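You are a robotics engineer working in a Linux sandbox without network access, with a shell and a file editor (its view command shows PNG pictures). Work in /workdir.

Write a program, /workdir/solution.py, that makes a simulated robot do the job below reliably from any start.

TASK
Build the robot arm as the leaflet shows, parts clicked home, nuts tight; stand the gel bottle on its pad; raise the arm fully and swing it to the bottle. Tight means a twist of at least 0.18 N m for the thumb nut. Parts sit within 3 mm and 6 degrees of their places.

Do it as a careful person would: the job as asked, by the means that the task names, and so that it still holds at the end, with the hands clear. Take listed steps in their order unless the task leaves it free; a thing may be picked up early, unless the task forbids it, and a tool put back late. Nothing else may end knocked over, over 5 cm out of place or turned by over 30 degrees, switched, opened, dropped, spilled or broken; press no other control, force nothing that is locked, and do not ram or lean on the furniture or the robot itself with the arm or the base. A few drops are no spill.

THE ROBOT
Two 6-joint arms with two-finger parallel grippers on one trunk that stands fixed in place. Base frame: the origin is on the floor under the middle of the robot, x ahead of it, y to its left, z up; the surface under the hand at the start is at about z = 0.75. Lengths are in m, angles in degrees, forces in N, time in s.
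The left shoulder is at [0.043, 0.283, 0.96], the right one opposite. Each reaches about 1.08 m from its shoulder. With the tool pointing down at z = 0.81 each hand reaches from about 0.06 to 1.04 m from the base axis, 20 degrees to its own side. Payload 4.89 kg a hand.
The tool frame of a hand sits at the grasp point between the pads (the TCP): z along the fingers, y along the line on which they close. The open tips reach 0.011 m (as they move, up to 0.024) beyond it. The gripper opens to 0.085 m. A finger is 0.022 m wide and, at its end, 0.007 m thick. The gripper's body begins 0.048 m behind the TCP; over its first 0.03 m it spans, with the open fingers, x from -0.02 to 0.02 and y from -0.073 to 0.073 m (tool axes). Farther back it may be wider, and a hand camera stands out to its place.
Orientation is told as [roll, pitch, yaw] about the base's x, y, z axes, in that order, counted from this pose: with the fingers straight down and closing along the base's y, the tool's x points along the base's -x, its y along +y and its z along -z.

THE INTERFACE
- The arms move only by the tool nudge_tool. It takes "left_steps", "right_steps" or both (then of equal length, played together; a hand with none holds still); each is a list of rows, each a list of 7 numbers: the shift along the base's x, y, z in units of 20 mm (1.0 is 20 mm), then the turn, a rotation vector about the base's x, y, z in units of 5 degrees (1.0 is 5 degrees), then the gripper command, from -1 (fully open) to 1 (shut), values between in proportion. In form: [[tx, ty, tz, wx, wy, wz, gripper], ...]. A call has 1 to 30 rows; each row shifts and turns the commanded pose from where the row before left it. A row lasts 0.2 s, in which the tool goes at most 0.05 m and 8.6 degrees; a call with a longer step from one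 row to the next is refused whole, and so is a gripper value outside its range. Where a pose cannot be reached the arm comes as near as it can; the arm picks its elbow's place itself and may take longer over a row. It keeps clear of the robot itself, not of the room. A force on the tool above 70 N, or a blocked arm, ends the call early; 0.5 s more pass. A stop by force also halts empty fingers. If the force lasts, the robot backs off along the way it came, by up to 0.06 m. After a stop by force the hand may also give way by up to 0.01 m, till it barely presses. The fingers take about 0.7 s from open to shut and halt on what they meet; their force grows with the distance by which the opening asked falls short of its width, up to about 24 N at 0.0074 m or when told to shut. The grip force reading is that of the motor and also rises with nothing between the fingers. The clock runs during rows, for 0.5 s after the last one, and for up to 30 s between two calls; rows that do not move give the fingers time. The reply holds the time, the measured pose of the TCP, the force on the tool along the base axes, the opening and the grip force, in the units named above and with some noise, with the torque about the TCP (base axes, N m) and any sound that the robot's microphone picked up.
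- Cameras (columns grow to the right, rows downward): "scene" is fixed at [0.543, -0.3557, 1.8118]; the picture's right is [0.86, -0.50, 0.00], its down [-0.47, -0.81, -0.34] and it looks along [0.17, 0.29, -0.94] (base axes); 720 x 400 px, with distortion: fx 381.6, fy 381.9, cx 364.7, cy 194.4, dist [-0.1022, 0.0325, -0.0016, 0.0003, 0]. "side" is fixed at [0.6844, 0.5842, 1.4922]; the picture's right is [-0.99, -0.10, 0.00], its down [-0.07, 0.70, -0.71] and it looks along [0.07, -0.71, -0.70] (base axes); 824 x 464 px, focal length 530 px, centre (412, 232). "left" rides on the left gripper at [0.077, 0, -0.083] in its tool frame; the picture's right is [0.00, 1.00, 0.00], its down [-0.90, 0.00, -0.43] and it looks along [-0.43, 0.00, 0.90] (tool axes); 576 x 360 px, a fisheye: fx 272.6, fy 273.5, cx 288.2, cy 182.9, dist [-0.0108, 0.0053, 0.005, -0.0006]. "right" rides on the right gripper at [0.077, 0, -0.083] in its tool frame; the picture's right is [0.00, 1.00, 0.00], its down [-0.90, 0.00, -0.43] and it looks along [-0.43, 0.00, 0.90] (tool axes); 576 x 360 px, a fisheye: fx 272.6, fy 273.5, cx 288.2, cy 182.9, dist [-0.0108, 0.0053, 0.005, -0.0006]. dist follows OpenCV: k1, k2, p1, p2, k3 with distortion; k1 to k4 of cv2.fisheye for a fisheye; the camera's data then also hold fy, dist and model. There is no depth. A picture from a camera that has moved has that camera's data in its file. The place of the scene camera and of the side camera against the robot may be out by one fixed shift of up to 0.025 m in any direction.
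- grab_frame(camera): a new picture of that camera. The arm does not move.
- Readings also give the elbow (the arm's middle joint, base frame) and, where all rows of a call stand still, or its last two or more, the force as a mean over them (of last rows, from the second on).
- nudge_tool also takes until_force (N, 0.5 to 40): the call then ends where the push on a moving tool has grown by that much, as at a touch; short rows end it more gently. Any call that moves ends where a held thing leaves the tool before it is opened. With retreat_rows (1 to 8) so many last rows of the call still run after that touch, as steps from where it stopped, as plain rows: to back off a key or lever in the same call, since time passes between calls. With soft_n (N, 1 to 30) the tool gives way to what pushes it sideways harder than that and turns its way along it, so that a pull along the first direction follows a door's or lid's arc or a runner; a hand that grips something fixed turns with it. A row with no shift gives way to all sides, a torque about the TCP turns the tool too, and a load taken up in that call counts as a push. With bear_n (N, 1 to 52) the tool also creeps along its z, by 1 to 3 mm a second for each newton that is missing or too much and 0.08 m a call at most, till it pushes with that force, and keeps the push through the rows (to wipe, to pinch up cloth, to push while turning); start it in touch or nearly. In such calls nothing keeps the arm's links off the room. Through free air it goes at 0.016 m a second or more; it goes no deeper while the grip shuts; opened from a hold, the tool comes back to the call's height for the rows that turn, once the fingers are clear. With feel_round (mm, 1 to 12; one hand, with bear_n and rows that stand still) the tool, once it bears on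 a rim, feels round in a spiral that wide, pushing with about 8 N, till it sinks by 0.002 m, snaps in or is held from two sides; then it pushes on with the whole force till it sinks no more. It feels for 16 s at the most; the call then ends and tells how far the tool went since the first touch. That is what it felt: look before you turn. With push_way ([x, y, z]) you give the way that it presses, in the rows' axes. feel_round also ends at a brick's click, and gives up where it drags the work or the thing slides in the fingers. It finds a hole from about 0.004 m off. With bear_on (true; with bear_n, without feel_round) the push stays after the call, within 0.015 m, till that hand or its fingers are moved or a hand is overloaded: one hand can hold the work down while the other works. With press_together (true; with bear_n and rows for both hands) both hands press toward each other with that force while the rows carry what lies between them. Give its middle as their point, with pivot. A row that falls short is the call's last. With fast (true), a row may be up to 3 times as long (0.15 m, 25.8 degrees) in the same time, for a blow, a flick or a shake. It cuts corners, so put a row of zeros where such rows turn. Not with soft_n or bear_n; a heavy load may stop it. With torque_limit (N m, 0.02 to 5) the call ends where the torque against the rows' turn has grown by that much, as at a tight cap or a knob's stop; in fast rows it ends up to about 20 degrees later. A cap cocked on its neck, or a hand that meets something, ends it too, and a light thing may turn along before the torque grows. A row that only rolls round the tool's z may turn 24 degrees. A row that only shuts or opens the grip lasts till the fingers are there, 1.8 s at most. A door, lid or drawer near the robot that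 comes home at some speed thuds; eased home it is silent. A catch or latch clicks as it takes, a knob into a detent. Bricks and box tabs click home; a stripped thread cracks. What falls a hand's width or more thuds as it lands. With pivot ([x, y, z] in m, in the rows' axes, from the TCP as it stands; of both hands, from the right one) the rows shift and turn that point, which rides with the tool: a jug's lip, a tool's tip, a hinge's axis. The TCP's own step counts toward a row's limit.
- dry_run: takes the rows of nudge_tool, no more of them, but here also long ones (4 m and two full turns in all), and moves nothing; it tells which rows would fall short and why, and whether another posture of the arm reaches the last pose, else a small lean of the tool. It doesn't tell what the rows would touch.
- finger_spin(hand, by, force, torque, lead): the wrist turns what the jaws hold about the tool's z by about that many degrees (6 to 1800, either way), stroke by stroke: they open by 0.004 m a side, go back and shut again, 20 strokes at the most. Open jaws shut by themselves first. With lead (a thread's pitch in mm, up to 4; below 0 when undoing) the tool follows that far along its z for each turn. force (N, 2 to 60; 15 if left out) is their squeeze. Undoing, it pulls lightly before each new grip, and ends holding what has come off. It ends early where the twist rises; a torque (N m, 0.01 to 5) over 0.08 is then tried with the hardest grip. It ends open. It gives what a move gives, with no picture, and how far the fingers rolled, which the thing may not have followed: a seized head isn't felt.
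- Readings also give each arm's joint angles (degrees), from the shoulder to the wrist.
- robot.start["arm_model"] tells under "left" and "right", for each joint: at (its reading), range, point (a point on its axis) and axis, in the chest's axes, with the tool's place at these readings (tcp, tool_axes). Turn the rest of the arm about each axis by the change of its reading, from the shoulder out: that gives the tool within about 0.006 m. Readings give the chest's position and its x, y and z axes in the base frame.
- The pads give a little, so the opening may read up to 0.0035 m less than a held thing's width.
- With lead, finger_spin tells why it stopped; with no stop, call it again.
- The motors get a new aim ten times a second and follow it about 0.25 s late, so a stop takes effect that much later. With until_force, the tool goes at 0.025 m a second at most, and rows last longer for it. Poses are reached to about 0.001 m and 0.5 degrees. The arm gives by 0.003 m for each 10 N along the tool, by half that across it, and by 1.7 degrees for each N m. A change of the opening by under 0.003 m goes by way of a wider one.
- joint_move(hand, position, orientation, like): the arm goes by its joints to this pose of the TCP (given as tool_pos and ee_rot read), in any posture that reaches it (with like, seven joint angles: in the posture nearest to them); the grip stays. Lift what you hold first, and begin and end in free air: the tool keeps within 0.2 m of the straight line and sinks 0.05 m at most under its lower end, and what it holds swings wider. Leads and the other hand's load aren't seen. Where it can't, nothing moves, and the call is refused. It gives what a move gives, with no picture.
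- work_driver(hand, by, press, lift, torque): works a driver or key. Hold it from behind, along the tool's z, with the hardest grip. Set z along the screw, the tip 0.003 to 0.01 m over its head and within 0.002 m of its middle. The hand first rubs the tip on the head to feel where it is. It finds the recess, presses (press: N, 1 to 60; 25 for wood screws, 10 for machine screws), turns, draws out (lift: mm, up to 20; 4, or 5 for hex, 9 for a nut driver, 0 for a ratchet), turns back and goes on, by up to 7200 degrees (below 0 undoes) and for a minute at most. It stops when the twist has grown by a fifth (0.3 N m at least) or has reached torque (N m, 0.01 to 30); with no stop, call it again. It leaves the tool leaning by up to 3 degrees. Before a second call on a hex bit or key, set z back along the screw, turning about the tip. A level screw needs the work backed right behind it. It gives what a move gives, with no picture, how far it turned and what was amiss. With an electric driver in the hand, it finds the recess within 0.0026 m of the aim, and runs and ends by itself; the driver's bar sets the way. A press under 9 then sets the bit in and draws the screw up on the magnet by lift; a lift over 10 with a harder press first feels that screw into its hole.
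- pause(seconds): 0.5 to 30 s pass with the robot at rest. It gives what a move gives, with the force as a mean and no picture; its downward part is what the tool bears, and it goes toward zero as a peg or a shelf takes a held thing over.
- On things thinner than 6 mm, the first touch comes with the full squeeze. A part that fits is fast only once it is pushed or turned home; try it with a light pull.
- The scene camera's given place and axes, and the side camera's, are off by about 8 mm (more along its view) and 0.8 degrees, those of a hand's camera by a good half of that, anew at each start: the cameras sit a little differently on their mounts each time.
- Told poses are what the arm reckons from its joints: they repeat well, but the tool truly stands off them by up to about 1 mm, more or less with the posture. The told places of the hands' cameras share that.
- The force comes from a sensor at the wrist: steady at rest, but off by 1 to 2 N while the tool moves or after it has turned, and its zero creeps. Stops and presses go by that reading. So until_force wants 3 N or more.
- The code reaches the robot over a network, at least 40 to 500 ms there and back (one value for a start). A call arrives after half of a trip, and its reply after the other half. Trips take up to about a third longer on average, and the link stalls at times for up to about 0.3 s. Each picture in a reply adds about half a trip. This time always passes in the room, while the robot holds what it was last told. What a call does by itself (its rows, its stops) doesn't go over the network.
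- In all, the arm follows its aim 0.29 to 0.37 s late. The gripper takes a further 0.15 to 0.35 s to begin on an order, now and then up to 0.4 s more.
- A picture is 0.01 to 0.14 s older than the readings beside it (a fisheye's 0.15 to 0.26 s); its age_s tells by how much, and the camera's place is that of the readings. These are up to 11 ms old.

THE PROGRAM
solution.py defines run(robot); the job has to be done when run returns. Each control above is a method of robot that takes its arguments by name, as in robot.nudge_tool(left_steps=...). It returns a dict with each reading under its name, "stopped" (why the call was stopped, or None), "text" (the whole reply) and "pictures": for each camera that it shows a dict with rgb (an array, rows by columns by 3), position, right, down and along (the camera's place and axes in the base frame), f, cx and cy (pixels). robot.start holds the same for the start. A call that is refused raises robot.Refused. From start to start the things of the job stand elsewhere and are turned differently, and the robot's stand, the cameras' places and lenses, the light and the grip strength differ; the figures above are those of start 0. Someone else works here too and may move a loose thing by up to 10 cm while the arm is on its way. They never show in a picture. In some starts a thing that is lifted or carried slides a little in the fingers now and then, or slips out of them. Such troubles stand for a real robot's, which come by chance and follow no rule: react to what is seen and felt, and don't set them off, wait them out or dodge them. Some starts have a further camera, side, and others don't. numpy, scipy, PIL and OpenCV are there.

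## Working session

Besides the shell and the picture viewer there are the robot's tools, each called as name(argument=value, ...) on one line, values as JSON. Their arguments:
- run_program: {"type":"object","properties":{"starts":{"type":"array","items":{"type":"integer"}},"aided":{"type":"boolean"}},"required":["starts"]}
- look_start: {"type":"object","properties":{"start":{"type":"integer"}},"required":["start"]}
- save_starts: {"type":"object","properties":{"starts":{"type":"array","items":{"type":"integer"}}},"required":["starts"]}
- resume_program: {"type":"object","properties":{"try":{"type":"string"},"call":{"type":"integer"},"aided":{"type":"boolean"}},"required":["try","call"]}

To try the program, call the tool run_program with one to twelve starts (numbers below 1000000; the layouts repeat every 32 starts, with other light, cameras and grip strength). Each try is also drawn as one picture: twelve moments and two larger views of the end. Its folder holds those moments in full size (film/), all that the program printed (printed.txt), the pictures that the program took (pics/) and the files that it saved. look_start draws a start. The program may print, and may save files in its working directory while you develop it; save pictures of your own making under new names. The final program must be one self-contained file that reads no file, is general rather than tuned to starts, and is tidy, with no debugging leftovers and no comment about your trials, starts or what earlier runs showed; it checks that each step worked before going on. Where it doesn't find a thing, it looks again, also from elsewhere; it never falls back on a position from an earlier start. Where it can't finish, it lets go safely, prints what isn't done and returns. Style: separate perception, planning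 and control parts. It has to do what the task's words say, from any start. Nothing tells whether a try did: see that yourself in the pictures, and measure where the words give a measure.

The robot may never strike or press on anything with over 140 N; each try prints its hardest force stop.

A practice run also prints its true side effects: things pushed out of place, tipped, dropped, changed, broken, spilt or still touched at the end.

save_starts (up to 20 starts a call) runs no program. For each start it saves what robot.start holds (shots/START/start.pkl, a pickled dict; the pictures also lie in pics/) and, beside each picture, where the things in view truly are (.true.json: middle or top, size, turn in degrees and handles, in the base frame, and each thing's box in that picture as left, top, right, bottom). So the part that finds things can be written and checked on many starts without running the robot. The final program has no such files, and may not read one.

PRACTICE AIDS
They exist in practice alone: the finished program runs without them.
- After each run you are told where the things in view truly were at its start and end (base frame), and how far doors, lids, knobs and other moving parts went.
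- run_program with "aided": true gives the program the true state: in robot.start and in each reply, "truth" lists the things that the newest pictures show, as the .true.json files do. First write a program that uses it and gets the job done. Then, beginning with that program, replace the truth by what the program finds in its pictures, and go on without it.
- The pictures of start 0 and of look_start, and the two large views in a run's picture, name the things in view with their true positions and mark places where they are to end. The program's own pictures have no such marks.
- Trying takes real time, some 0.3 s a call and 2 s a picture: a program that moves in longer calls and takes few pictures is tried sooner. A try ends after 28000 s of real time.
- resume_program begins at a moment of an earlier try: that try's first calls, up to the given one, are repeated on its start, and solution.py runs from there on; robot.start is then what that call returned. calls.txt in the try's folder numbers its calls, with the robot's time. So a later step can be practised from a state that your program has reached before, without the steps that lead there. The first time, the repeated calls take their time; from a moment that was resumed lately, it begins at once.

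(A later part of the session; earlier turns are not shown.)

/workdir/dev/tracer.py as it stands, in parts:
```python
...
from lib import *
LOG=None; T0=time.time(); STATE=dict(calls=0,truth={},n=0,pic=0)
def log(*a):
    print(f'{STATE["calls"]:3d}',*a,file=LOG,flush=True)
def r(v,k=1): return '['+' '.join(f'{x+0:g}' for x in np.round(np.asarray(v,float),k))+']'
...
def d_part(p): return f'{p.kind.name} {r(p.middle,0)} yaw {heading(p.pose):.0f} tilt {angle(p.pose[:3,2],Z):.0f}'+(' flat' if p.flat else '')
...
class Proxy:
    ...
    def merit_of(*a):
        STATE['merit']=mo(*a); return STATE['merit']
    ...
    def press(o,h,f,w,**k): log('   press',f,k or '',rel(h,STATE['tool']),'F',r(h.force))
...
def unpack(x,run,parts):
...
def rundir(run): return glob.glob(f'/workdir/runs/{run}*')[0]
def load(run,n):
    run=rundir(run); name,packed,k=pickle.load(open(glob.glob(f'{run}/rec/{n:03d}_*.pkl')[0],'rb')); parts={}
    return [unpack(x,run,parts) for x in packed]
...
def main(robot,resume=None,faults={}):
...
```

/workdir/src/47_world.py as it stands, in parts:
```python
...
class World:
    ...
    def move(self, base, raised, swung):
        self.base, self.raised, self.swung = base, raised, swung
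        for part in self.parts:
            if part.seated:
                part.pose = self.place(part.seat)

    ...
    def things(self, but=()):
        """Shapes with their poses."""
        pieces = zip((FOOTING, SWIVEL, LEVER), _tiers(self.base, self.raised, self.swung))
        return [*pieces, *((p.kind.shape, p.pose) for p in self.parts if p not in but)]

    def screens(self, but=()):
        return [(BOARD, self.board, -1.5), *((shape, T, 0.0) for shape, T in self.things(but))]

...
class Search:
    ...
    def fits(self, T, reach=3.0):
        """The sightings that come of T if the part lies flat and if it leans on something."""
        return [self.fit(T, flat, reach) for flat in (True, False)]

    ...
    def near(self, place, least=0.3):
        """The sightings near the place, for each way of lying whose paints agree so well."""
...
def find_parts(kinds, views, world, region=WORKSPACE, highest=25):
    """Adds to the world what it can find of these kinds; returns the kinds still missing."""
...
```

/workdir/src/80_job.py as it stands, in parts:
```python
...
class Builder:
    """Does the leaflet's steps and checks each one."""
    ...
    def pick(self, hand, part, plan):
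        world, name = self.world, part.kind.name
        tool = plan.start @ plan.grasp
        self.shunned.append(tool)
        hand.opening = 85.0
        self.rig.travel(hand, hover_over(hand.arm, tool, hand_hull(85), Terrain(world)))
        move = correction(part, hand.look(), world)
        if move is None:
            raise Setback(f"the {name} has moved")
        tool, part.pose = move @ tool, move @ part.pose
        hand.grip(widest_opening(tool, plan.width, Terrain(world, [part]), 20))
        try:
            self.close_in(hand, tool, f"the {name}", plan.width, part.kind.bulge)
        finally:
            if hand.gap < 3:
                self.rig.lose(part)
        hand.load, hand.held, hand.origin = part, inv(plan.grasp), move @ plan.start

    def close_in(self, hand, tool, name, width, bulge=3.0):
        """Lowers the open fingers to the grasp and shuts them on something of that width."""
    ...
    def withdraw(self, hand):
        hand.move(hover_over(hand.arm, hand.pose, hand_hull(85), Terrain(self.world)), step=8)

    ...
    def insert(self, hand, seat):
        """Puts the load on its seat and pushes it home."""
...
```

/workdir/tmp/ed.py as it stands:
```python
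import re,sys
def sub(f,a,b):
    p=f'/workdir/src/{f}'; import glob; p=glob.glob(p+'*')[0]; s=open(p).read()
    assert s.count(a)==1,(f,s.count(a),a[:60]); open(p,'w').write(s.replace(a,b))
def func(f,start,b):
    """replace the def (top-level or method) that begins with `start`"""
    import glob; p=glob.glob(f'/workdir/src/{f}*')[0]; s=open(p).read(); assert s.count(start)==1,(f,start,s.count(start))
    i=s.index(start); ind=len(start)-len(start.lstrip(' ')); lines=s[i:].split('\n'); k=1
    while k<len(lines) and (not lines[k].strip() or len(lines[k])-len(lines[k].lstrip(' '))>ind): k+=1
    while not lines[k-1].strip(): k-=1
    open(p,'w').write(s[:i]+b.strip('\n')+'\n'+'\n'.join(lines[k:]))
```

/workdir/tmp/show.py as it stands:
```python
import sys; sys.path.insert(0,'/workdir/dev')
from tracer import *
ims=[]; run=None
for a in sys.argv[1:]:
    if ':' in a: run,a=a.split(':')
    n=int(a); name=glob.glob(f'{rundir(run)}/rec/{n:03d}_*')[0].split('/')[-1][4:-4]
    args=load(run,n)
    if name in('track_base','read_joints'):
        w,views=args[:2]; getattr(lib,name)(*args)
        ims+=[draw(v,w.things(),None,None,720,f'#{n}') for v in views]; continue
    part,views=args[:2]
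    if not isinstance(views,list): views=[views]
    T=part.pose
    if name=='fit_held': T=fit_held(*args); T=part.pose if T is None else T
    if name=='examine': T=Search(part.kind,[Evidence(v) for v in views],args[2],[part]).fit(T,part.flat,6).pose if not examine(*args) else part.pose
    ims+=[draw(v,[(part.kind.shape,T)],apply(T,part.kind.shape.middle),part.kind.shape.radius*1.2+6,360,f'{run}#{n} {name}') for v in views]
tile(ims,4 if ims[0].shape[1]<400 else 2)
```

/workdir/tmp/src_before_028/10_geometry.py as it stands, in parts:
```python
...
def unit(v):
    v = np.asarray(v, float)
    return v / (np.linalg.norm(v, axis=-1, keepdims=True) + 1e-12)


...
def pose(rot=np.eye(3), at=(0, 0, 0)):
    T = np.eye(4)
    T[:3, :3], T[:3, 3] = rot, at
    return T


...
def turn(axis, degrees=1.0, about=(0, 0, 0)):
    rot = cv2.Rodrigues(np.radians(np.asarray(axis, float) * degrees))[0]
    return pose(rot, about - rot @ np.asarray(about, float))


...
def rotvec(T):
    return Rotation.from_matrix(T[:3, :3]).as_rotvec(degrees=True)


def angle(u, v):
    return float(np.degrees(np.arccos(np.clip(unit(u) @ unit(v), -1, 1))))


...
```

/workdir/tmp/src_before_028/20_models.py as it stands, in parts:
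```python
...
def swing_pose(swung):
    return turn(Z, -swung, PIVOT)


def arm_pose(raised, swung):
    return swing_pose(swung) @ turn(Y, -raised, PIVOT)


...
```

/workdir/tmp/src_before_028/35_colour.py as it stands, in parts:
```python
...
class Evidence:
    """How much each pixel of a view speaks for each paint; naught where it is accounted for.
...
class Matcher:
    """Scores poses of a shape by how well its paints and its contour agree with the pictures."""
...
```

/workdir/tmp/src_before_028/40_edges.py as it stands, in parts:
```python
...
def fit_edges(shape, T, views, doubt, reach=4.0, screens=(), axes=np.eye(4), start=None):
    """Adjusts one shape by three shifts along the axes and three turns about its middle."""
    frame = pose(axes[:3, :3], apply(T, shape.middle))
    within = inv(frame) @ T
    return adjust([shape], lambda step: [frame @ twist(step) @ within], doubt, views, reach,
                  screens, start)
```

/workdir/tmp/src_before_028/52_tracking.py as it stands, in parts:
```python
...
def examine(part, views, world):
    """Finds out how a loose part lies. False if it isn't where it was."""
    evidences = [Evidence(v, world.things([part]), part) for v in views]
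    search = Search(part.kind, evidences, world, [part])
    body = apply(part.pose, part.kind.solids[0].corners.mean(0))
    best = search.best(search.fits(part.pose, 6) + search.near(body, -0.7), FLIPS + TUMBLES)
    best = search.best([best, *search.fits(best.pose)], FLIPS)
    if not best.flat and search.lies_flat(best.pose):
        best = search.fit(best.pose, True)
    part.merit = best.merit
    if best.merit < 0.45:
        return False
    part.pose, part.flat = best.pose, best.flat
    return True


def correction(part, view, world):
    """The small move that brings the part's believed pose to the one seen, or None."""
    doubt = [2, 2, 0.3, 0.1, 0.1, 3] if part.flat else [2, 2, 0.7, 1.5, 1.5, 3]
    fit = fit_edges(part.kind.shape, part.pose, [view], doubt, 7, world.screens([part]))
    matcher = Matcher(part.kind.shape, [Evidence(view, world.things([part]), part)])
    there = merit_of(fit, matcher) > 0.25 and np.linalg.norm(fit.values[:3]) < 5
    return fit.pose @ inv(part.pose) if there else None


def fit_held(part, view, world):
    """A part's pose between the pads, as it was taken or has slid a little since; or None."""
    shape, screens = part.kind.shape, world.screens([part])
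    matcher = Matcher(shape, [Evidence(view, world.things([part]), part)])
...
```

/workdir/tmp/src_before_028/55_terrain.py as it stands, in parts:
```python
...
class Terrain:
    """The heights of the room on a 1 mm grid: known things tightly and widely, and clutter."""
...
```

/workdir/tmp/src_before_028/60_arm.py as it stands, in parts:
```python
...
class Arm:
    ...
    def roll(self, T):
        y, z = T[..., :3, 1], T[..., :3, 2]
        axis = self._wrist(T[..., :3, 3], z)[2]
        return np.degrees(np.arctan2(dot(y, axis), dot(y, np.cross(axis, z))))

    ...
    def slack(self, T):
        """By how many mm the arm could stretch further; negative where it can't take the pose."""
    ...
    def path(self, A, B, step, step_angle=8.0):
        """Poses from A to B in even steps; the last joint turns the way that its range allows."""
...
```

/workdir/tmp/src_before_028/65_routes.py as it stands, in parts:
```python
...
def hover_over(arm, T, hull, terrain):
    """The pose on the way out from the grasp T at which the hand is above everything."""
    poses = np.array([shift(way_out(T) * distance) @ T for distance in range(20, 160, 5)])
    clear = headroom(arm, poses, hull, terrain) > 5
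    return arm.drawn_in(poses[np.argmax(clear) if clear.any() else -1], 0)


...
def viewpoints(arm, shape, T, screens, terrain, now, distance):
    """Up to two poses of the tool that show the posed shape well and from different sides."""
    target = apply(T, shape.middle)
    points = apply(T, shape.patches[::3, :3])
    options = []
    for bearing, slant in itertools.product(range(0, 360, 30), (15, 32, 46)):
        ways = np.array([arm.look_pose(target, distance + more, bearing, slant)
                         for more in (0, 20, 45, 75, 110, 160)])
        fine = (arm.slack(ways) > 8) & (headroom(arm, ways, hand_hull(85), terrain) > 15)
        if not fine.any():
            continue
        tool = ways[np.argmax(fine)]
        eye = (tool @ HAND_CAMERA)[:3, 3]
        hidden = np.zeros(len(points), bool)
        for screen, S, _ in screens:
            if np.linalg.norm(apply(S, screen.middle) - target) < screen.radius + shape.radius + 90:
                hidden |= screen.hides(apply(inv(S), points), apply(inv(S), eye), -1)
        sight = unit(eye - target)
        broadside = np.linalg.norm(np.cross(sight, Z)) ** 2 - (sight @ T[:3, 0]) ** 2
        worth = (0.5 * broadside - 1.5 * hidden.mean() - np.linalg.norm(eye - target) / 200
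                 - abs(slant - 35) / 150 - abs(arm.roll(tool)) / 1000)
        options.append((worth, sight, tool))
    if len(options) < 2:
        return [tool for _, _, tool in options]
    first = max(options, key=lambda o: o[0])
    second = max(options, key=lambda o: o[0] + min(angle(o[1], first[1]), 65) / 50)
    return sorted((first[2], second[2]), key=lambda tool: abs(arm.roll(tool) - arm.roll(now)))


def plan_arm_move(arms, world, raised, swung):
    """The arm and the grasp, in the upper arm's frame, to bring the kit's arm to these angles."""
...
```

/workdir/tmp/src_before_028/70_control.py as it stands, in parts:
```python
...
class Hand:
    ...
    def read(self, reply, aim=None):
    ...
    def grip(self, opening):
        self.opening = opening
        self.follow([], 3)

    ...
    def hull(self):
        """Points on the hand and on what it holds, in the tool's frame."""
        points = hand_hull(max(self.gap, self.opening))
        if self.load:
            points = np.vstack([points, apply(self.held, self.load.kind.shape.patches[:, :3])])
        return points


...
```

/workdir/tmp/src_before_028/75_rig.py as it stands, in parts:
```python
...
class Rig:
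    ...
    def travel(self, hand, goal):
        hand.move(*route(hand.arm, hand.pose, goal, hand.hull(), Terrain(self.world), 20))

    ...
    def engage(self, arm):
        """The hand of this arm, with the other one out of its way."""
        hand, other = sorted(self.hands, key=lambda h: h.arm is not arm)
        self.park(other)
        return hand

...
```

```bash
cd /workdir && awk '($1>=87 && $1<=140) || $1>=445' runs/030_start60/log.txt | cut -c1-200; OMP_NUM_THREADS=1 python tmp/show.py 030_start60:31 36 39 40 43 91
```

```text
 87 #28 track_base True [0.2 -0.2 0.4 0.1] joints -0.4 -0.6 
 87 #29 misfit 1.4 
 87 === battery cover t=368 clock=212
 87 #30 plan_transfer left w27 lean 30/60 cost 10.9 slack 23/433 STOP [673 404 827] 3s
 91 #31 examine True battery cover [959 185 766] yaw 86 tilt 90 flat moved 0.7 merit 0.90 3s
 91 #32 vanished [] 
 91 #33 plan_transfer left w27 lean 30/60 cost 12.0 slack 10/199 STOP [669 -36 838] 
 93 #34 correction [0.3 -0.7 0.2 0 0 -0.3] merit 0.80 
 95    feel False [0.3 -0.5 -0.2 0.1 0 -0.1] F [0 -0.5 -0.1]
 96    grip 26.8
115    carried gap 26.4
116    feel True [-0.2 -1.4 2.2 0.2 -0.2 0.2] F [-0.2 -0.6 1.2]
118 === battery cover t=434 clock=286
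118 #35 plan_transfer right w32 lean 75/15 cost 3.1 slack 119/148 seat [-80 -65 12] 
123 #36 examine True battery cover [674 -49 838] yaw 8 tilt 90 flat moved 2.3 merit 0.82 4s
123 #37 vanished [] 
123 #38 plan_transfer right w32 lean 75/15 cost 3.1 slack 118/148 seat [-80 -65 12] 
125 #39 correction [0.5 -0.6 0 0 0 1.1] merit 0.62 
127    feel False [-0.5 -0.1 -0.2 -0.1 0.1 -0.1] F [0.4 -1.1 -0.2]
128    grip 32.5
130    carried gap 32.5
131    feel False [-0.4 1.4 0.3 0.1 0.4 0] F [0.6 0.4 1]
132 #40 fit_held [-0.2 0.7 -0.4 0.1 0.1 0.1] merit 0.49 
132 #41 track_base True [1.4 -1.2 -0.9 0.1] joints -0.6 -0.6 
132 #42 sight_seat [0 0 0 0 0 0] 
133    above [0.4 -0.7 32 0.2 -0.4 0.3]
134    ! stopped in row 11 (right hand): the force on the tool changed by as much as was asked; the heard: snap
134    feel True [0.1 -0.6 2.3 0 -0.2 0.2] F [0.9 -0.3 -1.1]
135    press 8  [0.1 -0.6 0.3 0 -0.2 0.2] F [-2.2 -1.6 7.9]
136    press 3  [0.1 -0.6 0.3 0 -0.2 0.2] F [0.6 -0.1 2.7]
140 #43 track_base True [0.3 -0.2 0.2 0.1] joints -0.5 -0.3 
140 #44 misfit 1.1 
140 === counterweight t=487 clock=346
140 #45 plan_transfer left w26 lean 0/1 cost 0.7 slack 236/35 seat [-142 37 68] 
445 #167 track_base True [0 0.1 -0.4 0] joints 0.1 -0.2 
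445 #168 misfit 1.0 
445 === pose_arm (25.0, 24.0)
449 #170 track_base True [0.5 0.4 -0.5 0.1] joints -0.0 -0.2 
449 #171 track_base True [0 0 -0.1 0] joints -0.0 -0.2 
449 #169 read_joints True [0.5 0.4 -0.5 0.1] joints -0.0 -0.2 
449 #172 vanished [] 
451    feel False [-0.1 -0.2 0.2 -0.3 0.1 -0.1] F [-0.3 -0.4 -0.3]
452    grip 27.9
456    !  heard: click
461 === pose_arm (25.0, 24.0)
465 #174 track_base True [-0.3 -0.1 0.4 -0.1] joints 23.0 23.6 
465 #175 track_base True [0 0 0.1 0] joints 22.9 23.6 
465 #173 read_joints True [-0.3 -0.1 0.5 -0.1] joints 22.9 23.6 
465 #176 vanished [] 
467    feel False [-1.1 -0.6 0.1 0.2 0.1 0] F [0.1 0.3 -0.1]
468    grip 27.9
476 === pose_arm (25.0, 24.0)
480 #178 track_base True [-0.2 -0.1 -0.2 0] joints 24.2 23.5 
480 #179 track_base True [0 0 0.1 0] joints 24.3 23.7 
480 #177 read_joints True [-0.3 -0.1 -0.1 0] joints 24.3 23.7 
480 #180 vanished [] 
481 SAY The arm is built, raised and swung.
481 END t=1709 cpu=168 mem=477
```

View /workdir/tmp/a.png

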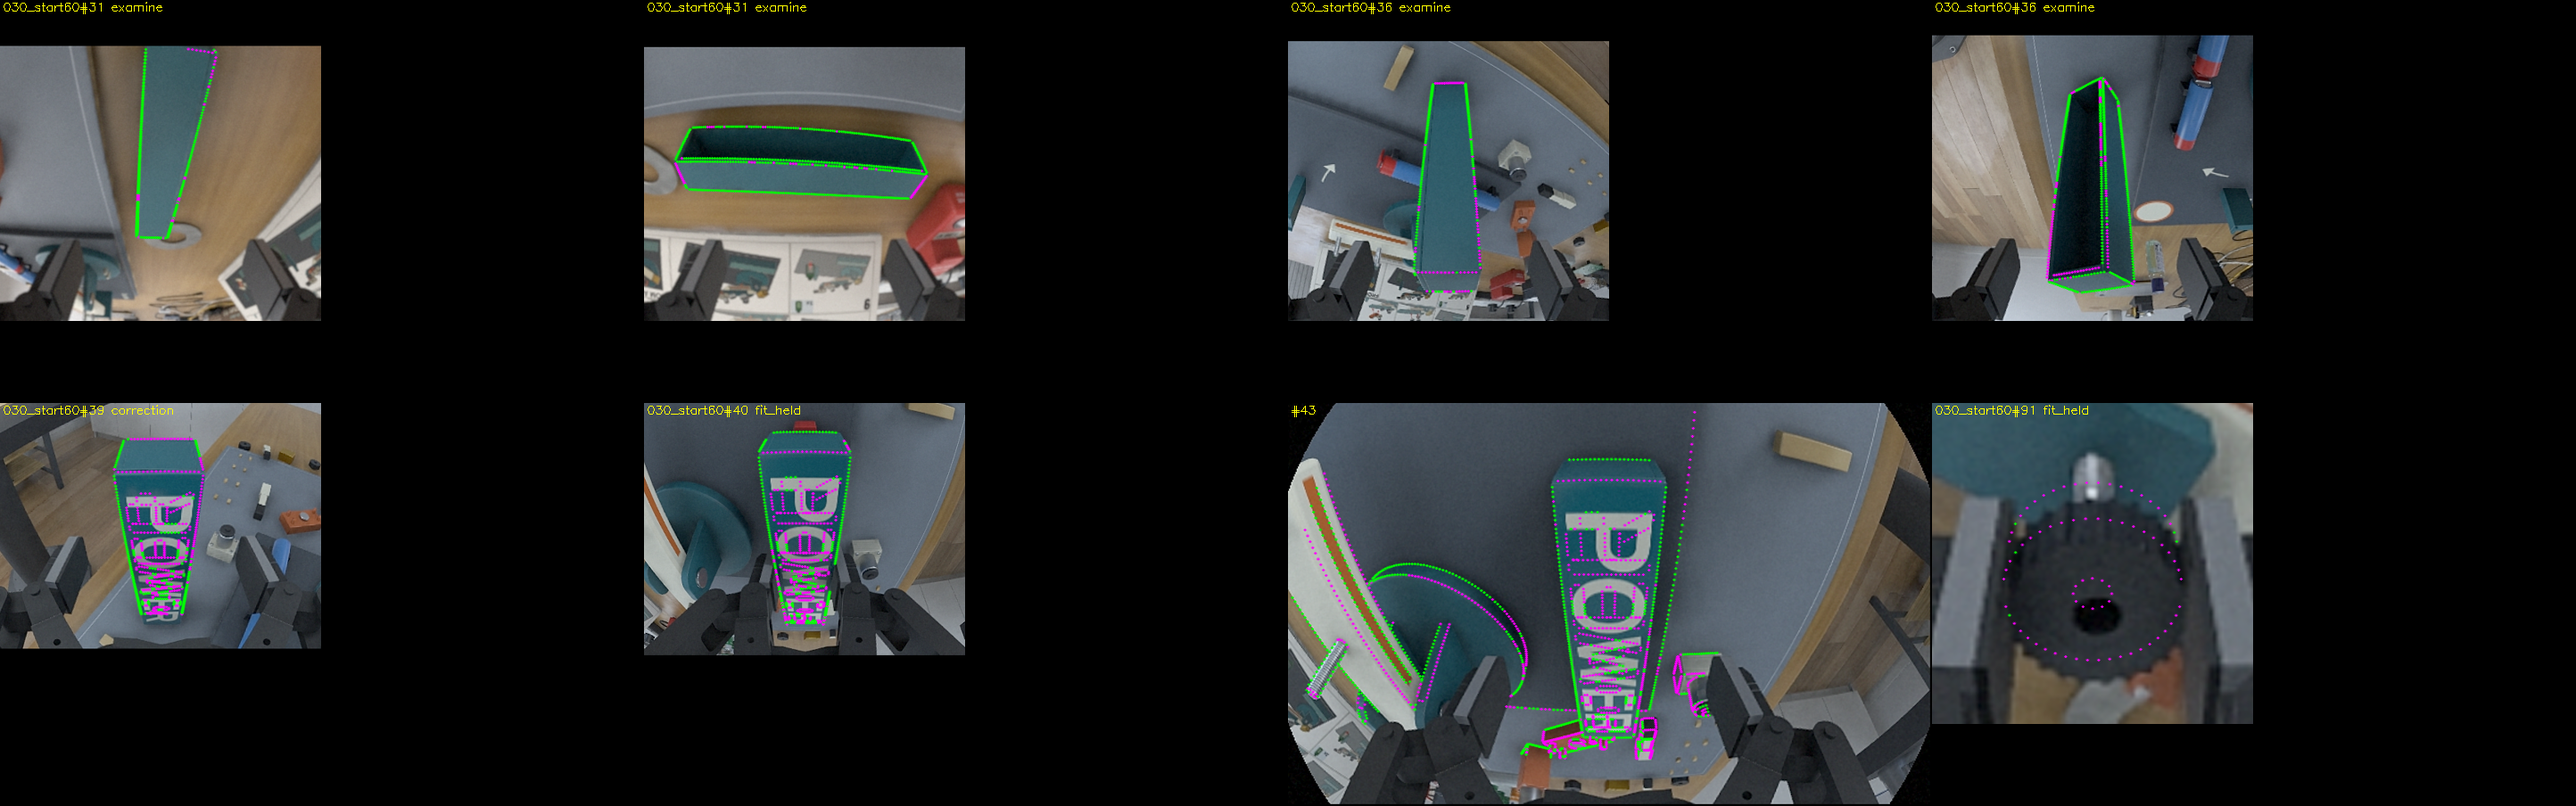

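```bash
cd /workdir && cat > tmp/t30.py <<'EOF'
import sys; sys.path.insert(0,'/workdir/dev')
from tracer import *
import collections
res=collections.defaultdict(list)
for f in sorted(glob.glob('/workdir/runs/02[3-9]*/rec/*_correction.pkl')+glob.glob('/workdir/runs/03*/rec/*_correction.pkl')):
    run=f.split('/')[3]; n=int(f.split('/')[-1][:3])
    part,view,world=load(run,n)[:3]
    doubt = [2, 2, 0.3, 0.1, 0.1, 3] if part.flat else [2, 2, 0.7, 1.5, 1.5, 3]
    sh=part.kind.shape
    a,b=(fit_edges(sh,T,[view],doubt,7,world.screens([part])) for T in (part.pose,part.pose@turn(Z,180,sh.middle)))
    res[part.kind.name].append((round(b.support-a.support,2),run[:3]+'_'+run[9:],n))
for k,v in res.items(): print(k,len(v),sorted(v)[-4:], sorted(v)[0])
print(sorted(x[0] for x in res['battery cover']))
EOF
OMP_NUM_THREADS=1 python tmp/t30.py; awk '($1>=355 && $1<=406)' runs/030_start62/log.txt | cut -c1-200; OMP_NUM_THREADS=1 python tmp/show.py 030_start62:132 135 139 142 144
```

```text
cell 68 [(np.float64(-0.1), '027_44', 7), (np.float64(-0.1), '029_35', 15), (np.float64(-0.1), '030_58', 22), (np.float64(-0.0), '030_60', 19)] (np.float64(-0.18), '030_58', 17)
battery cover 36 [(np.float64(-0.01), '030_60', 34), (np.float64(-0.0), '023_27', 27), (np.float64(0.0), '024_38', 34), (np.float64(0.15), '030_60', 39)] (np.float64(-0.22), '029_55', 32)
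counterweight 39 [(np.float64(-0.0), '030_58', 42), (np.float64(-0.0), '030_60', 49), (np.float64(0.0), '030_61', 39), (np.float64(0.0), '030_62', 37)] (np.float64(0.0), '023_14', 43)
shoulder motor 39 [(np.float64(-0.0), '030_61', 54), (np.float64(0.0), '030_62', 47), (np.float64(0.0), '030_62', 54), (np.float64(0.0), '030_62', 59)] (np.float64(-0.0), '023_14', 53)
forearm 34 [(np.float64(-0.06), '027_48', 61), (np.float64(-0.06), '030_37', 79), (np.float64(-0.03), '023_25', 77), (np.float64(-0.02), '027_35', 116)] (np.float64(-0.15), '027_47', 77)
thumb nut 72 [(np.float64(0.0), '030_61', 79), (np.float64(-0.0), '030_61', 89), (np.float64(0.0), '030_62', 84), (np.float64(0.0), '030_62', 94)] (np.float64(0.0), '023_14', 84)
gripper block 31 [(np.float64(0.0), '030_58', 97), (np.float64(-0.0), '030_60', 122), (np.float64(-0.0), '030_61', 99), (np.float64(0.0), '030_62', 104)] (np.float64(0.0), '023_14', 115)
wrist motor 36 [(np.float64(-0.0), '030_58', 107), (np.float64(0.0), '030_60', 132), (np.float64(-0.0), '030_61', 109), (np.float64(-0.0), '030_62', 114)] (np.float64(-0.0), '023_14', 125)
jaw 70 [(np.float64(-0.27), '029_52', 115), (np.float64(-0.13), '030_60', 153), (np.float64(-0.1), '030_62', 147), (np.float64(-0.08), '030_62', 142)] (np.float64(-0.46), '027_47', 144)
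gel bottle 36 [(np.float64(-0.0), '030_58', 138), (np.float64(-0.0), '030_60', 163), (np.float64(0.0), '030_61', 140), (np.float64(0.0), '030_62', 162)] (np.float64(0.0), '023_14', 156)
[np.float64(-0.22), np.float64(-0.19), np.float64(-0.19), np.float64(-0.19), np.float64(-0.19), np.float64(-0.19), np.float64(-0.19), np.float64(-0.19), np.float64(-0.19), np.float64(-0.18), np.float64(-0.18), np.float64(-0.18), np.float64(-0.18), np.float64(-0.18), np.float64(-0.17), np.float64(-0.17), np.float64(-0.17), np.float64(-0.17), np.float64(-0.17), np.float64(-0.17), np.float64(-0.17), np.float64(-0.17), np.float64(-0.17), np.float64(-0.16), np.float64(-0.16), np.float64(-0.15), np.float64(-0.14), np.float64(-0.14), np.float64(-0.13), np.float64(-0.12), np.float64(-0.1), np.float64(-0.05), np.float64(-0.01), np.float64(-0.0), np.float64(0.0), np.float64(0.15)]
355 #129 track_base True [0.3 -0.2 -0.2 0] joints 0.2 0.2 
355 #130 misfit 0.3 
355 === jaw t=1309 clock=1180
355 #131 plan_transfer right w70 lean 45/45 cost 12.9 slack 431/43 STOP [792 -504 750] 7s
359 #132 examine True jaw [548 -90 757] yaw 79 tilt 90 flat moved 0.2 merit 0.84 
359 #133 vanished [] 
359 #134 plan_transfer right w70 lean 45/45 cost 12.9 slack 430/43 STOP [792 -504 750] 6s
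361 #135 correction [0.5 0.5 0 0 0 2.6] merit 0.90 
363    feel False [-0.1 -0.1 -0.1 -0.1 -0.2 -0.4] F [-0.2 0.2 0]
364    grip 70.0
366    ! stopped in row 21 (right hand): the held thing left the tool; the commanded pose is now th 
366 SAY Setback: the jaw slipped out of the fingers
376 #136 track_base True [-0.5 0.1 0.1 0] joints -0.0 0.3 
376 #137 find_parts missing [] jaw [721 -365 778] yaw -175 tilt 90 flat 0.59 5s
376 === jaw t=1373 clock=1249
376 #138 plan_transfer right w13 lean 0/0 cost 17.3 slack 239/170 STOP [789 -498 756] 10s
380 #139 examine True jaw [720 -366 779] yaw -176 tilt 90 flat moved 1.1 merit 0.45 2s
380 #140 vanished [] 
380 #141 plan_transfer right w13 lean 0/0 cost 17.3 slack 239/170 STOP [789 -498 756] 11s
382 #142 correction [-2 0.7 0 0 0 0.5] merit 0.64 
384    feel False [-0.3 0.4 -0.1 -0.1 -0.1 0.4] F [0.5 0.3 0.1]
385    grip 13.2
387    carried gap 13.2
389    feel True [-0.4 0.8 3.2 -0.2 -0.1 0] F [-0.8 -0.3 0.9]
391 === jaw t=1447 clock=1319
391 #143 plan_transfer right w70 lean 45/45 cost 12.7 slack 43/400 STOP [624 -196 760] 6s
395 #144 examine True jaw [810 -493 756] yaw 31 tilt 90 flat moved 20.8 merit 0.84 
395 #145 vanished [] 
395 #146 plan_transfer right w70 lean 45/45 cost 12.7 slack 27/400 STOP [624 -196 760] 4s
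397 #147 correction [0.5 -0.4 0 0 0 -0.9] merit 0.83 
399    feel False [0.1 -0.2 0.3 -0.1 0.1 0] F [0.2 -0.7 -0.1]
400    grip 70.0
402    carried gap 70.0
404    feel True [-0.3 0.6 4.8 0.2 0 0.1] F [0.2 0.4 0.7]
406 === jaw t=1513 clock=1374
406 #148 plan_transfer right w13 lean 0/0 cost 1.7 slack 335/133 seat [111 60 93] 
```

View /workdir/tmp/a.png

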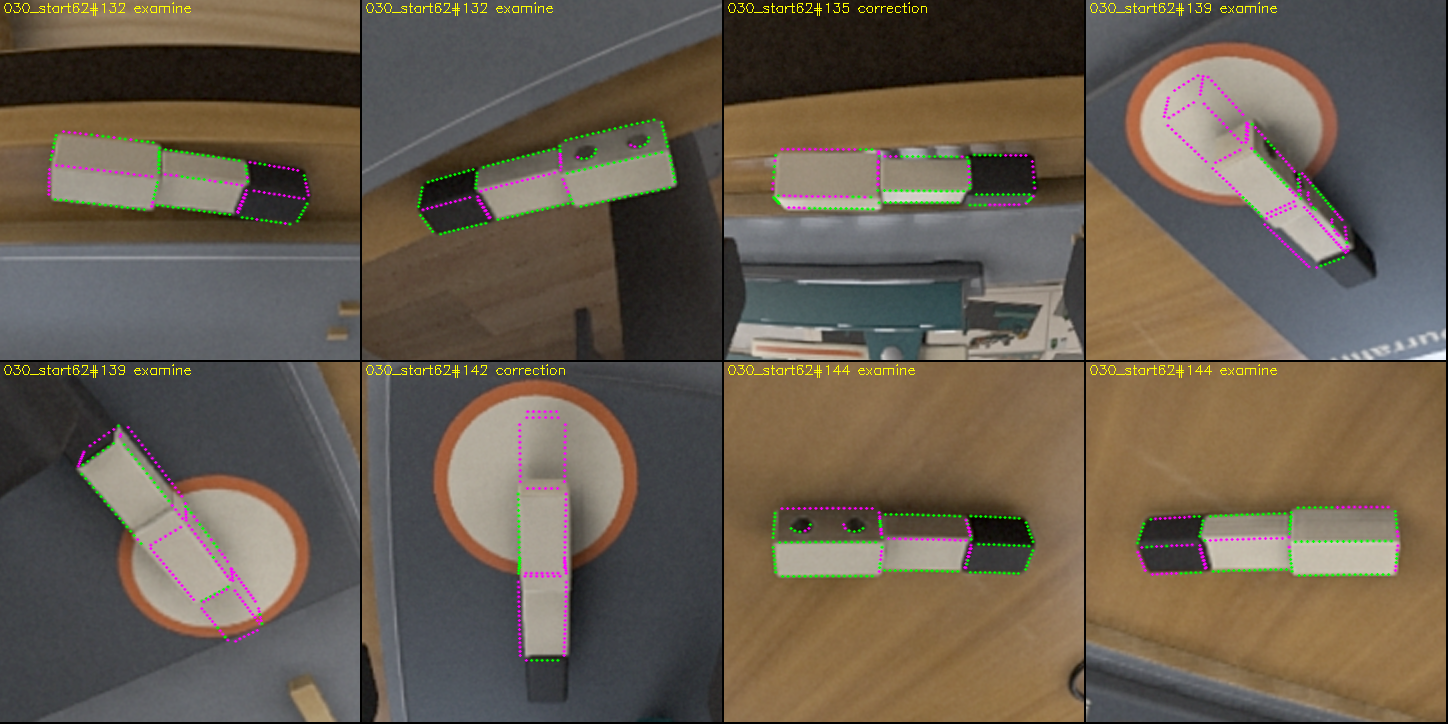

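```bash
cd /workdir && cat > tmp/e30.py <<'EOF'
import sys; sys.path.insert(0,'/workdir/tmp')
from ed import *
func('52','def correction(','''
def correction(part, view, world):
    """The small move that brings the part's believed pose to the one seen, or None."""
    shape = part.kind.shape
    doubt = [2, 2, 0.3, 0.1, 0.1, 3] if part.flat else [2, 2, 0.7, 1.5, 1.5, 3]
    fit, reverse = (fit_edges(shape, T, [view], doubt, 7, world.screens([part]))
                    for T in (part.pose, part.pose @ turn(Z, 180, shape.middle)))
    matcher = Matcher(shape, [Evidence(view, world.things([part]), part)])
    there = (merit_of(fit, matcher) > 0.25 and np.linalg.norm(fit.values[:3]) < 5
             and fit.support > reverse.support - 0.06)
    return fit.pose @ inv(part.pose) if there else None
''')
sub('80','''f"the {name} has moved"''','''f"the {name} doesn't lie as it did"''')
sub('65','''        worth = (0.5 * broadside - 1.5 * hidden.mean() - np.linalg.norm(eye - target) / 200
                 - abs(slant - 35) / 150 - abs(arm.roll(tool)) / 1000)''','''        worth = (0.5 * broadside + 0.6 * min(sight @ T[:3, 2], 0.5) - 1.5 * hidden.mean()
                 - np.linalg.norm(eye - target) / 200 - abs(slant - 35) / 150
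                 - abs(arm.roll(tool)) / 1000)''')
sub('52','''    best = search.best(search.fits(part.pose, 6) + search.near(body, -0.7), FLIPS + TUMBLES)
''','''    best = search.best(search.fits(part.pose, 6) + search.near(body, -0.7), FLIPS + TUMBLES)
    if best.merit < 0.6:
        around = [body + step for step in (0, *(20 * np.array([X, -X, Y, -Y])))][1:]
        best = search.best([best, *(s for at in around for s in search.near(at))], FLIPS)
''')
EOF
python tmp/e30.py; cat > tmp/t31.py <<'EOF'
import sys; sys.path.insert(0,'/workdir/dev')
from tracer import *
for run,n in (('030_start62',139),('029_start54',131),('029_start35',54),('030_start61',137),('030_start36',84)):
    part,views,world=load(run,n)[:3]; old=d_part(part)
    t=time.time(); ok=examine(part,views,world); print(n,ok,old,'->',d_part(part),part.merit,time.time()-t)
for run,n in (('030_start60',31),('030_start60',36)):
    part,views,world=load(run,n)[:3]
    arms=load(run,n+2)[3]
    for arm in arms:
        for tool in viewpoints(arm,part.kind.shape,part.pose,world.screens([part]),Terrain(world),arm.rest,150):
            eye=(tool@HAND_CAMERA)[:3,3]; print(n,arm.side,r(unit(eye-part.middle)@part.pose[:3,:3],2),r(eye-part.middle,0))
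EOF
OMP_NUM_THREADS=1 python tmp/t31.py
```

```text
139 True jaw [721 -365 778] yaw -175 tilt 90 flat -> jaw [739 -363 778] yaw 6 tilt 90 flat 0.7072904420112536 2.782834053039551
131 False jaw [696 279 757] yaw -66 tilt 0 flat -> jaw [696 279 757] yaw -66 tilt 0 flat -0.3795116757408882 0.19794917106628418
54 False counterweight [810 23 769] yaw -98 tilt 0 flat -> counterweight [810 23 769] yaw -98 tilt 0 flat -0.3502360381957276 0.22917389869689941
137 True gel bottle [674 -447 801] yaw 78 tilt 0 flat -> gel bottle [674 -446 801] yaw 99 tilt 0 flat 0.5402135649932566 1.0046837329864502
84 True thumb nut [588 -137 767] yaw -98 tilt 0 flat -> thumb nut [588 -136 767] yaw -21 tilt 0 flat 0.5879096760617866 1.7943413257598877
31 left [-0.32 -0.73 -0.6] [-93 54 104]
31 left [0.11 -0.95 0.29] [34 -19 145]
31 right [0.64 -0.72 -0.28] [-111 -193 215]
31 right [0.39 -0.73 -0.56] [-162 -94 181]
36 left [0.69 -0.62 0.36] [108 0 104]
36 left [0.69 0.36 0.62] [0 -108 104]
36 right [0.69 0.36 0.62] [0 -108 104]
36 right [0.69 -0.62 0.36] [108 0 104]
```

```bash
cd /workdir && python - <<'EOF'
import sys; sys.path.insert(0,'/workdir/tmp')
from ed import *
sub('52','''        around = [body + step for step in (0, *(20 * np.array([X, -X, Y, -Y])))][1:]
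''','''        around = body + 20 * np.array([X, -X, Y, -Y])
''')
EOF
cat > tmp/merits.py <<'EOF'
import glob,re,collections
res=collections.defaultdict(list)
for d in sorted(glob.glob('/workdir/runs/02[3-9]*')+glob.glob('/workdir/runs/03*')):
    try: L=open(d+'/log.txt').read()
    except: continue
    for m in re.finditer(r'#(\d+) examine True (.*?) \[.* merit (\S+)',L): res[m[2]].append((float(m[3]),d[-11:-8]+'_'+d.split('start')[-1]+':'+m[1]))
for k,v in res.items(): print(k,len(v),sorted(v)[:6])
EOF
python tmp/merits.py; cat tmp/t6.py; OMP_NUM_THREADS=1 python tmp/show.py 030_start61:137 030_start37:158 030_start36:84 030_start58:104
```

```text
cell 88 [(0.74, '023_14:14'), (0.77, '024_35:22'), (0.8, '024_35:47'), (0.81, '024_35:112'), (0.81, '027_47:4'), (0.82, '029_50:4')]
battery cover 36 [(0.71, '023_14:30'), (0.72, '024_38:24'), (0.73, '027_47:40'), (0.75, '024_38:37'), (0.76, '028_47:12'), (0.76, '030_36:34')]
counterweight 39 [(0.64, '024_38:47'), (0.68, '030_61:36'), (0.69, '023_14:40'), (0.69, '030_60:46'), (0.7, '028_47:22'), (0.71, '023_19:34')]
shoulder motor 39 [(0.68, '027_44:44'), (0.7, '027_39:46'), (0.72, '027_47:60'), (0.72, '029_55:54'), (0.72, '030_37:51'), (0.74, '023_19:60')]
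forearm 47 [(0.69, '024_45:58'), (0.75, '027_35:113'), (0.76, '027_35:81'), (0.8, '027_35:105'), (0.8, '027_35:89'), (0.8, '029_35:82')]
thumb nut 72 [(0.58, '030_36:84'), (0.61, '027_39:71'), (0.64, '027_39:81'), (0.65, '023_14:102'), (0.68, '029_55:79'), (0.69, '023_14:97')]
gripper block 31 [(0.66, '027_47:105'), (0.69, '023_14:112'), (0.69, '029_35:163'), (0.7, '024_33:97'), (0.7, '029_55:99'), (0.7, '030_37:112')]
wrist motor 36 [(0.56, '023_14:122'), (0.6, '030_58:104'), (0.65, '030_60:129'), (0.66, '024_33:109'), (0.66, '029_55:109'), (0.68, '027_44:106')]
jaw 70 [(0.45, '030_62:139'), (0.78, '027_39:112'), (0.8, '/02_8:134'), (0.8, '023_25:163'), (0.8, '027_44:117'), (0.8, '027_47:141')]
gel bottle 36 [(0.52, '027_48:130'), (0.54, '030_61:137'), (0.57, '027_47:156'), (0.61, '027_39:132'), (0.61, '030_37:158'), (0.62, '029_35:218')]
import sys; sys.path.insert(0,'/workdir/dev')
from tracer import *
for run in sys.argv[1:]:
    a=load(run,1); t=time.time(); miss=find_parts(*a); w=a[2]
    f=sorted(glob.glob(rundir(run)+'/rec/state*.pkl'),key=lambda f:int(f.split('state')[1][:-4]))[0]
    old=unpack(pickle.load(open(f,'rb'))['world'],None,{})
    d=[min(np.linalg.norm(p.middle-q.middle) for q in old.parts if q.kind is p.kind) for p in w.parts]
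    print(run,len(miss),f'{max(d):.1f} minmerit {min(p.merit for p in w.parts):.2f} {time.time()-t:.0f}s',flush=True)
```

View /workdir/tmp/a.png

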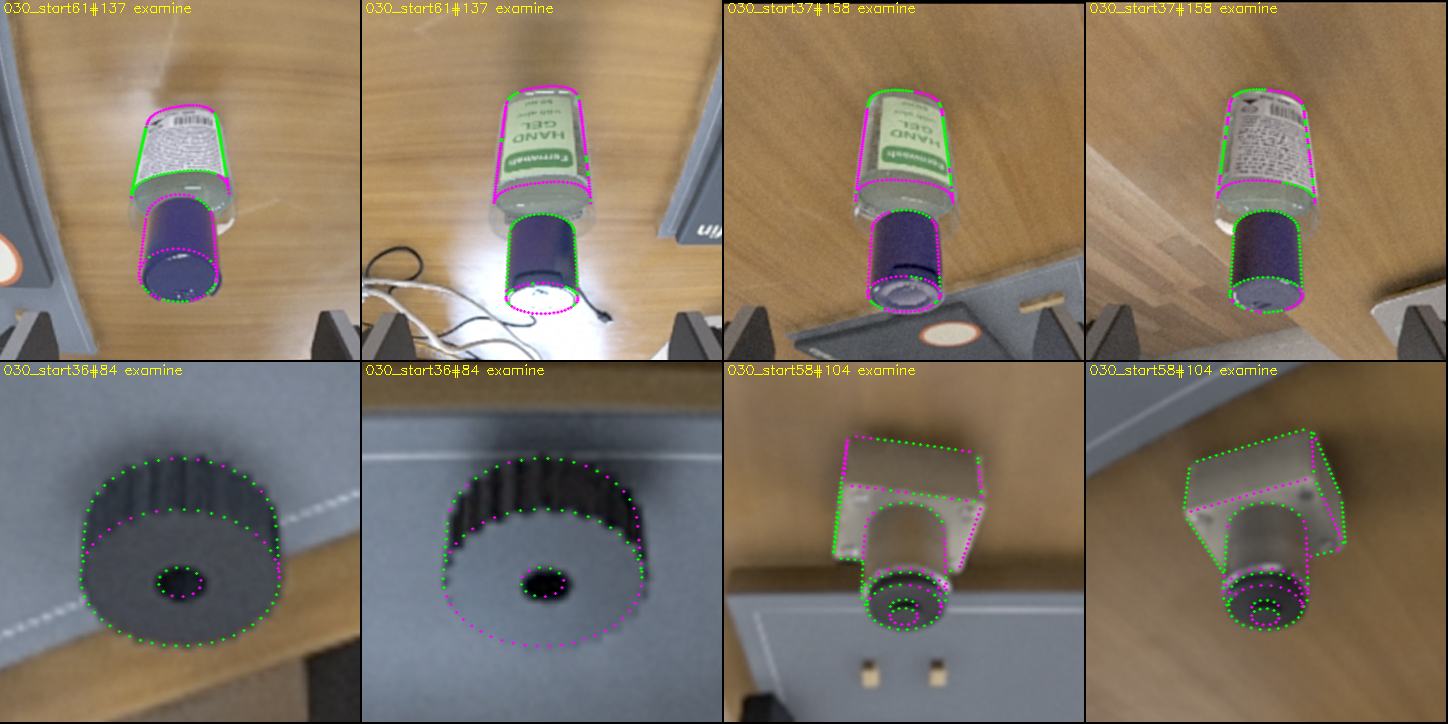

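```bash
cd /workdir && cat > tmp/t6b.py <<'EOF'
import sys; sys.path.insert(0,'/workdir/dev')
from tracer import *
for d in sorted(sum((glob.glob(f'/workdir/runs/{a}*') for a in sys.argv[1:]),[])):
    run=d.split('/')[-1]
    a=load(run,1); t=time.time(); miss=find_parts(*a); w=a[2]
    f=sorted(glob.glob(rundir(run)+'/rec/state*.pkl'),key=lambda f:int(f.split('state')[1][:-4]))[0]
    old=unpack(pickle.load(open(f,'rb'))['world'],None,{})
    d=[min(np.linalg.norm(p.middle-q.middle) for q in old.parts if q.kind is p.kind) for p in w.parts]
    print(run,len(miss),f'{max(d):.1f}',[(p.kind.name,round(float(p.merit),2)) for p in sorted(w.parts,key=lambda p:p.merit)[:3]],f'{time.time()-t:.0f}s',flush=True)
EOF
(OMP_NUM_THREADS=1 nohup python tmp/t6b.py 027 029 030 > tmp/t6b.out 2>&1 &)
cat > solution.py <<'EOF'
import os; os.environ['OMP_NUM_THREADS']='1'
import sys; sys.path.insert(0,'/workdir/dev')
import tracer
from tracer import *
def pose_arm(self, raised, swung):
    world, rig = self.world, self.rig
    arm, grasp = plan_arm_move(rig.arms, world, raised, swung)
    hand = rig.engage(arm)
    at=lambda a,b=world.swung: world.base @ arm_pose(a,b) @ grasp
    log('grasp',arm.side,r(grasp[:3,3]),angle(grasp[:3,2],-Z),[round(float(arm.slack(at(a)))) for a in (0,12,25,29)])
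    hand.opening = 48.0
    rig.travel(hand, hover_over(arm, at(0), hand.hull(), Terrain(world)))
    self.close_in(hand, at(0), "the kit's arm", 30)
    for a in (5,10,15,18,20,21,22,23,24,25,26,27,28,29):
        hand.move(at(a),step=3); log(a,r((hand.pose-at(a))[:3,3]),r(rotvec(hand.pose@inv(at(a)))),'F',r(hand.force),hand.gap)
    hand.press(3,Z); log('p3',r((hand.pose-at(25))[:3,3]),'F',r(hand.force))
    T=hand.pose
    for b in (4,8,16,22,23,24,25,26):
        hand.move(*[world.base @ swing_pose(c-world.swung) @ inv(world.base) @ T for c in (b-0.5,b)],step=3); log('swing',b,'F',r(hand.force))
    hand.grip(48.0); world.move(world.base, raised, swung); self.withdraw(hand)
    return True
def run(robot):
    tracer.Builder.pose_arm=pose_arm
    tracer.main(robot,resume=('030_start60',445))
EOF
```

```text
(no output)
```

resume_program(try="030_start60", call=445)

```text
start 60: the program crashed; ended at 1451 s after 18 calls; force stops 0; side effects: ar forearm is still touched; picture: runs/031_start60/film.png
truly, at the start (base frame, m): arm base middle [0.82, -0.09, 0.796], turned -90.0 degrees; teal forearm middle [0.659, -0.383, 0.76], turned -116.0 degrees; hand gel bottle middle [0.787, -0.367, 0.794], turned -49.0 degrees; blue cell middle [0.625, 0.18, 0.769], turned -77.0 degrees; blue cell middle [0.759, 0.22, 0.769], turned -91.0 degrees; battery cover middle [0.959, 0.185, 0.766], turned -94.0 degrees; orange shoulder motor middle [0.831, 0.195, 0.797], turned -114.0 degrees; brass counterweight middle [0.742, 0.326, 0.759], turned -103.0 degrees; thumb nut middle [0.654, 0.309, 0.757], turned -100.0 degrees; thumb nut middle [0.805, 0.333, 0.757], turned 61.0 degrees; cream wrist motor middle [0.696, 0.041, 0.779], turned -178.0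 degrees; orange gripper block middle [0.78, 0.132, 0.77], turned 124.0 degrees; jaw middle [0.72, 0.144, 0.766], turned -89.0 degrees; jaw middle [0.701, 0.302, 0.764], turned -84.0 degrees; rechargeable battery middle [0.887, 0.365, 0.778], turned 58.0 degrees; rechargeable battery middle [0.887, 0.401, 0.778], turned 21.0 degrees
truly, at the end (base frame, m): arm base middle [0.82, -0.09, 0.796], turned -90.0 degrees; teal forearm middle [0.857, -0.093, 0.888], turned -90.0 degrees; hand gel bottle middle [0.755, -0.218, 0.816], turned 79.0 degrees; blue cell middle [0.755, 0.027, 0.785], turned -90.0 degrees; blue cell middle [0.755, -0.047, 0.786], turned -90.0 degrees; battery cover middle [0.755, -0.01, 0.786], turned 90.0 degrees; orange shoulder motor middle [0.897, 0.01, 0.82], turned -90.0 degrees; brass counterweight middle [0.857, 0.054, 0.818], turned -91.0 degrees; thumb nut middle [0.856, -0.076, 0.89], turned 144.0 degrees; thumb nut middle [0.857, -0.029, 0.868], turned 17.0 degrees; cream wrist motor middle [0.857, -0.107, 0.918], turned -91.0 degrees; orange gripper block middle [0.857, -0.149, 0.928], turned 90.0 degrees; jaw middle [0.835, -0.164, 0.945], turned -90.0 degrees; jaw middle [0.879, -0.164, 0.945], turned -91.0 degrees; upper arm middle [0.857, -0.02, 0.834], turned to 25.0 degrees (shut 0.0, open 25.0); blue press top middle [0.755, -0.218, 0.872], turned to 0.0 degrees (shut 0.0, open 20.0)
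truly, parts that move: blue press top turns from 0 (shut) to 20 (open) degrees: 0 at the start, 0 to 0 on the way, 0 at the end; upper arm turns from 0 (shut) to 25 (open) degrees: -0 at the start, -0 to 25 on the way, 25 at the end; arm turntable turns from 0 (shut) to 24 (open) degrees: 0 at the start, 0 to 1 on the way, 0.5 at the end; test button slides from 0 (shut) to 2 (open) mm: -0 at the start, -0 to -0 on the way, -0 at the end
Traceback (most recent call last):
  File "solution.py", line 24, in run
    tracer.main(robot,resume=('030_start60',445))
    ~~~~~~~~~~~^^^^^^^^^^^^^^^^^^^^^^^^^^^^^^^^^^
  File "/workdir/dev/tracer.py", line 146, in main
    try: lib.run(Proxy(robot))
         ~~~~~~~^^^^^^^^^^^^^^
  File "/workdir/src/80_job.py", line 282, in run
    builder.work()
    ~~~~~~~~~~~~^^
  File "/workdir/src/80_job.py", line 42, in work
    action()
    ~~~~~~^^
  File "/workdir/src/80_job.py", line 51, in finish
    self.posed = self.pose_arm(RAISED, SWUNG)
                 ~~~~~~~~~~~~~^^^^^^^^^^^^^^^
  File "/workdir/dev/tracer.py", line 74, in g
    o=f(self,*a,**k)
  File "solution.py", line 16, in pose_arm
    hand.press(3,Z); log('p3',r((hand.pose-at(25))[:3,3]),'F',r(hand.force))
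    ~~~~~~~~~~^^^^^
  File "/workdir/dev/tracer.py", line 75, in g
    if after: after(o,self,*a,**k)
              ~~~~~^^^^^^^^^^^^^^^
  File "/workdir/dev/tracer.py", line 80, in press
    def press(o,h,f,w,**k): log('   press',f,k or '',rel(h,STATE['tool']),'F',r(h.force))
                                                           ~~~~~^^^^^^^^
KeyError: 'tool'
```

```bash
cd /workdir && sed -i "s/STATE=dict(calls=0,/STATE=dict(tool=np.eye(4),calls=0,/" dev/tracer.py && cat tmp/t6b.out
```

```text
027_start35 0 0.1 [('battery cover', 0.86), ('gel bottle', 0.87), ('forearm', 0.88)] 25s
027_start39 0 0.0 [('battery cover', 0.72), ('wrist motor', 0.77), ('gel bottle', 0.78)] 23s
027_start43 0 0.0 [('shoulder motor', 0.74), ('wrist motor', 0.79), ('battery cover', 0.84)] 22s
027_start44 0 0.0 [('shoulder motor', 0.74), ('battery cover', 0.76), ('wrist motor', 0.77)] 24s
027_start47 0 0.0 [('shoulder motor', 0.77), ('battery cover', 0.77), ('gel bottle', 0.79)] 22s
027_start48 0 0.0 [('wrist motor', 0.69), ('shoulder motor', 0.7), ('battery cover', 0.74)] 25s
029_start35 0 0.0 [('battery cover', 0.86), ('gel bottle', 0.86), ('jaw', 0.87)] 20s
029_start50 0 0.0 [('gel bottle', 0.76), ('jaw', 0.82), ('wrist motor', 0.82)] 24s
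029_start52 0 0.0 [('battery cover', 0.76), ('counterweight', 0.77), ('shoulder motor', 0.78)] 23s
029_start54 0 0.0 [('wrist motor', 0.81), ('counterweight', 0.81), ('gripper block', 0.87)] 25s
029_start55 0 0.0 [('thumb nut', 0.69), ('battery cover', 0.69), ('shoulder motor', 0.69)] 35s
029_start56 0 0.0 [('forearm', 0.84), ('gel bottle', 0.85), ('shoulder motor', 0.85)] 32s
030_start36 0 0.0 [('gel bottle', 0.77), ('wrist motor', 0.81), ('battery cover', 0.83)] 36s
030_start37 0 0.0 [('gel bottle', 0.72), ('wrist motor', 0.76), ('thumb nut', 0.76)] 22s
030_start58 0 0.0 [('wrist motor', 0.67), ('shoulder motor', 0.72), ('battery cover', 0.78)] 32s
030_start60 0 0.0 [('shoulder motor', 0.7), ('counterweight', 0.74), ('wrist motor', 0.77)] 22s
030_start61 0 0.0 [('wrist motor', 0.82), ('gel bottle', 0.86), ('jaw', 0.87)] 21s
030_start62 0 0.0 [('shoulder motor', 0.74), ('battery cover', 0.78), ('thumb nut', 0.8)] 24s
```

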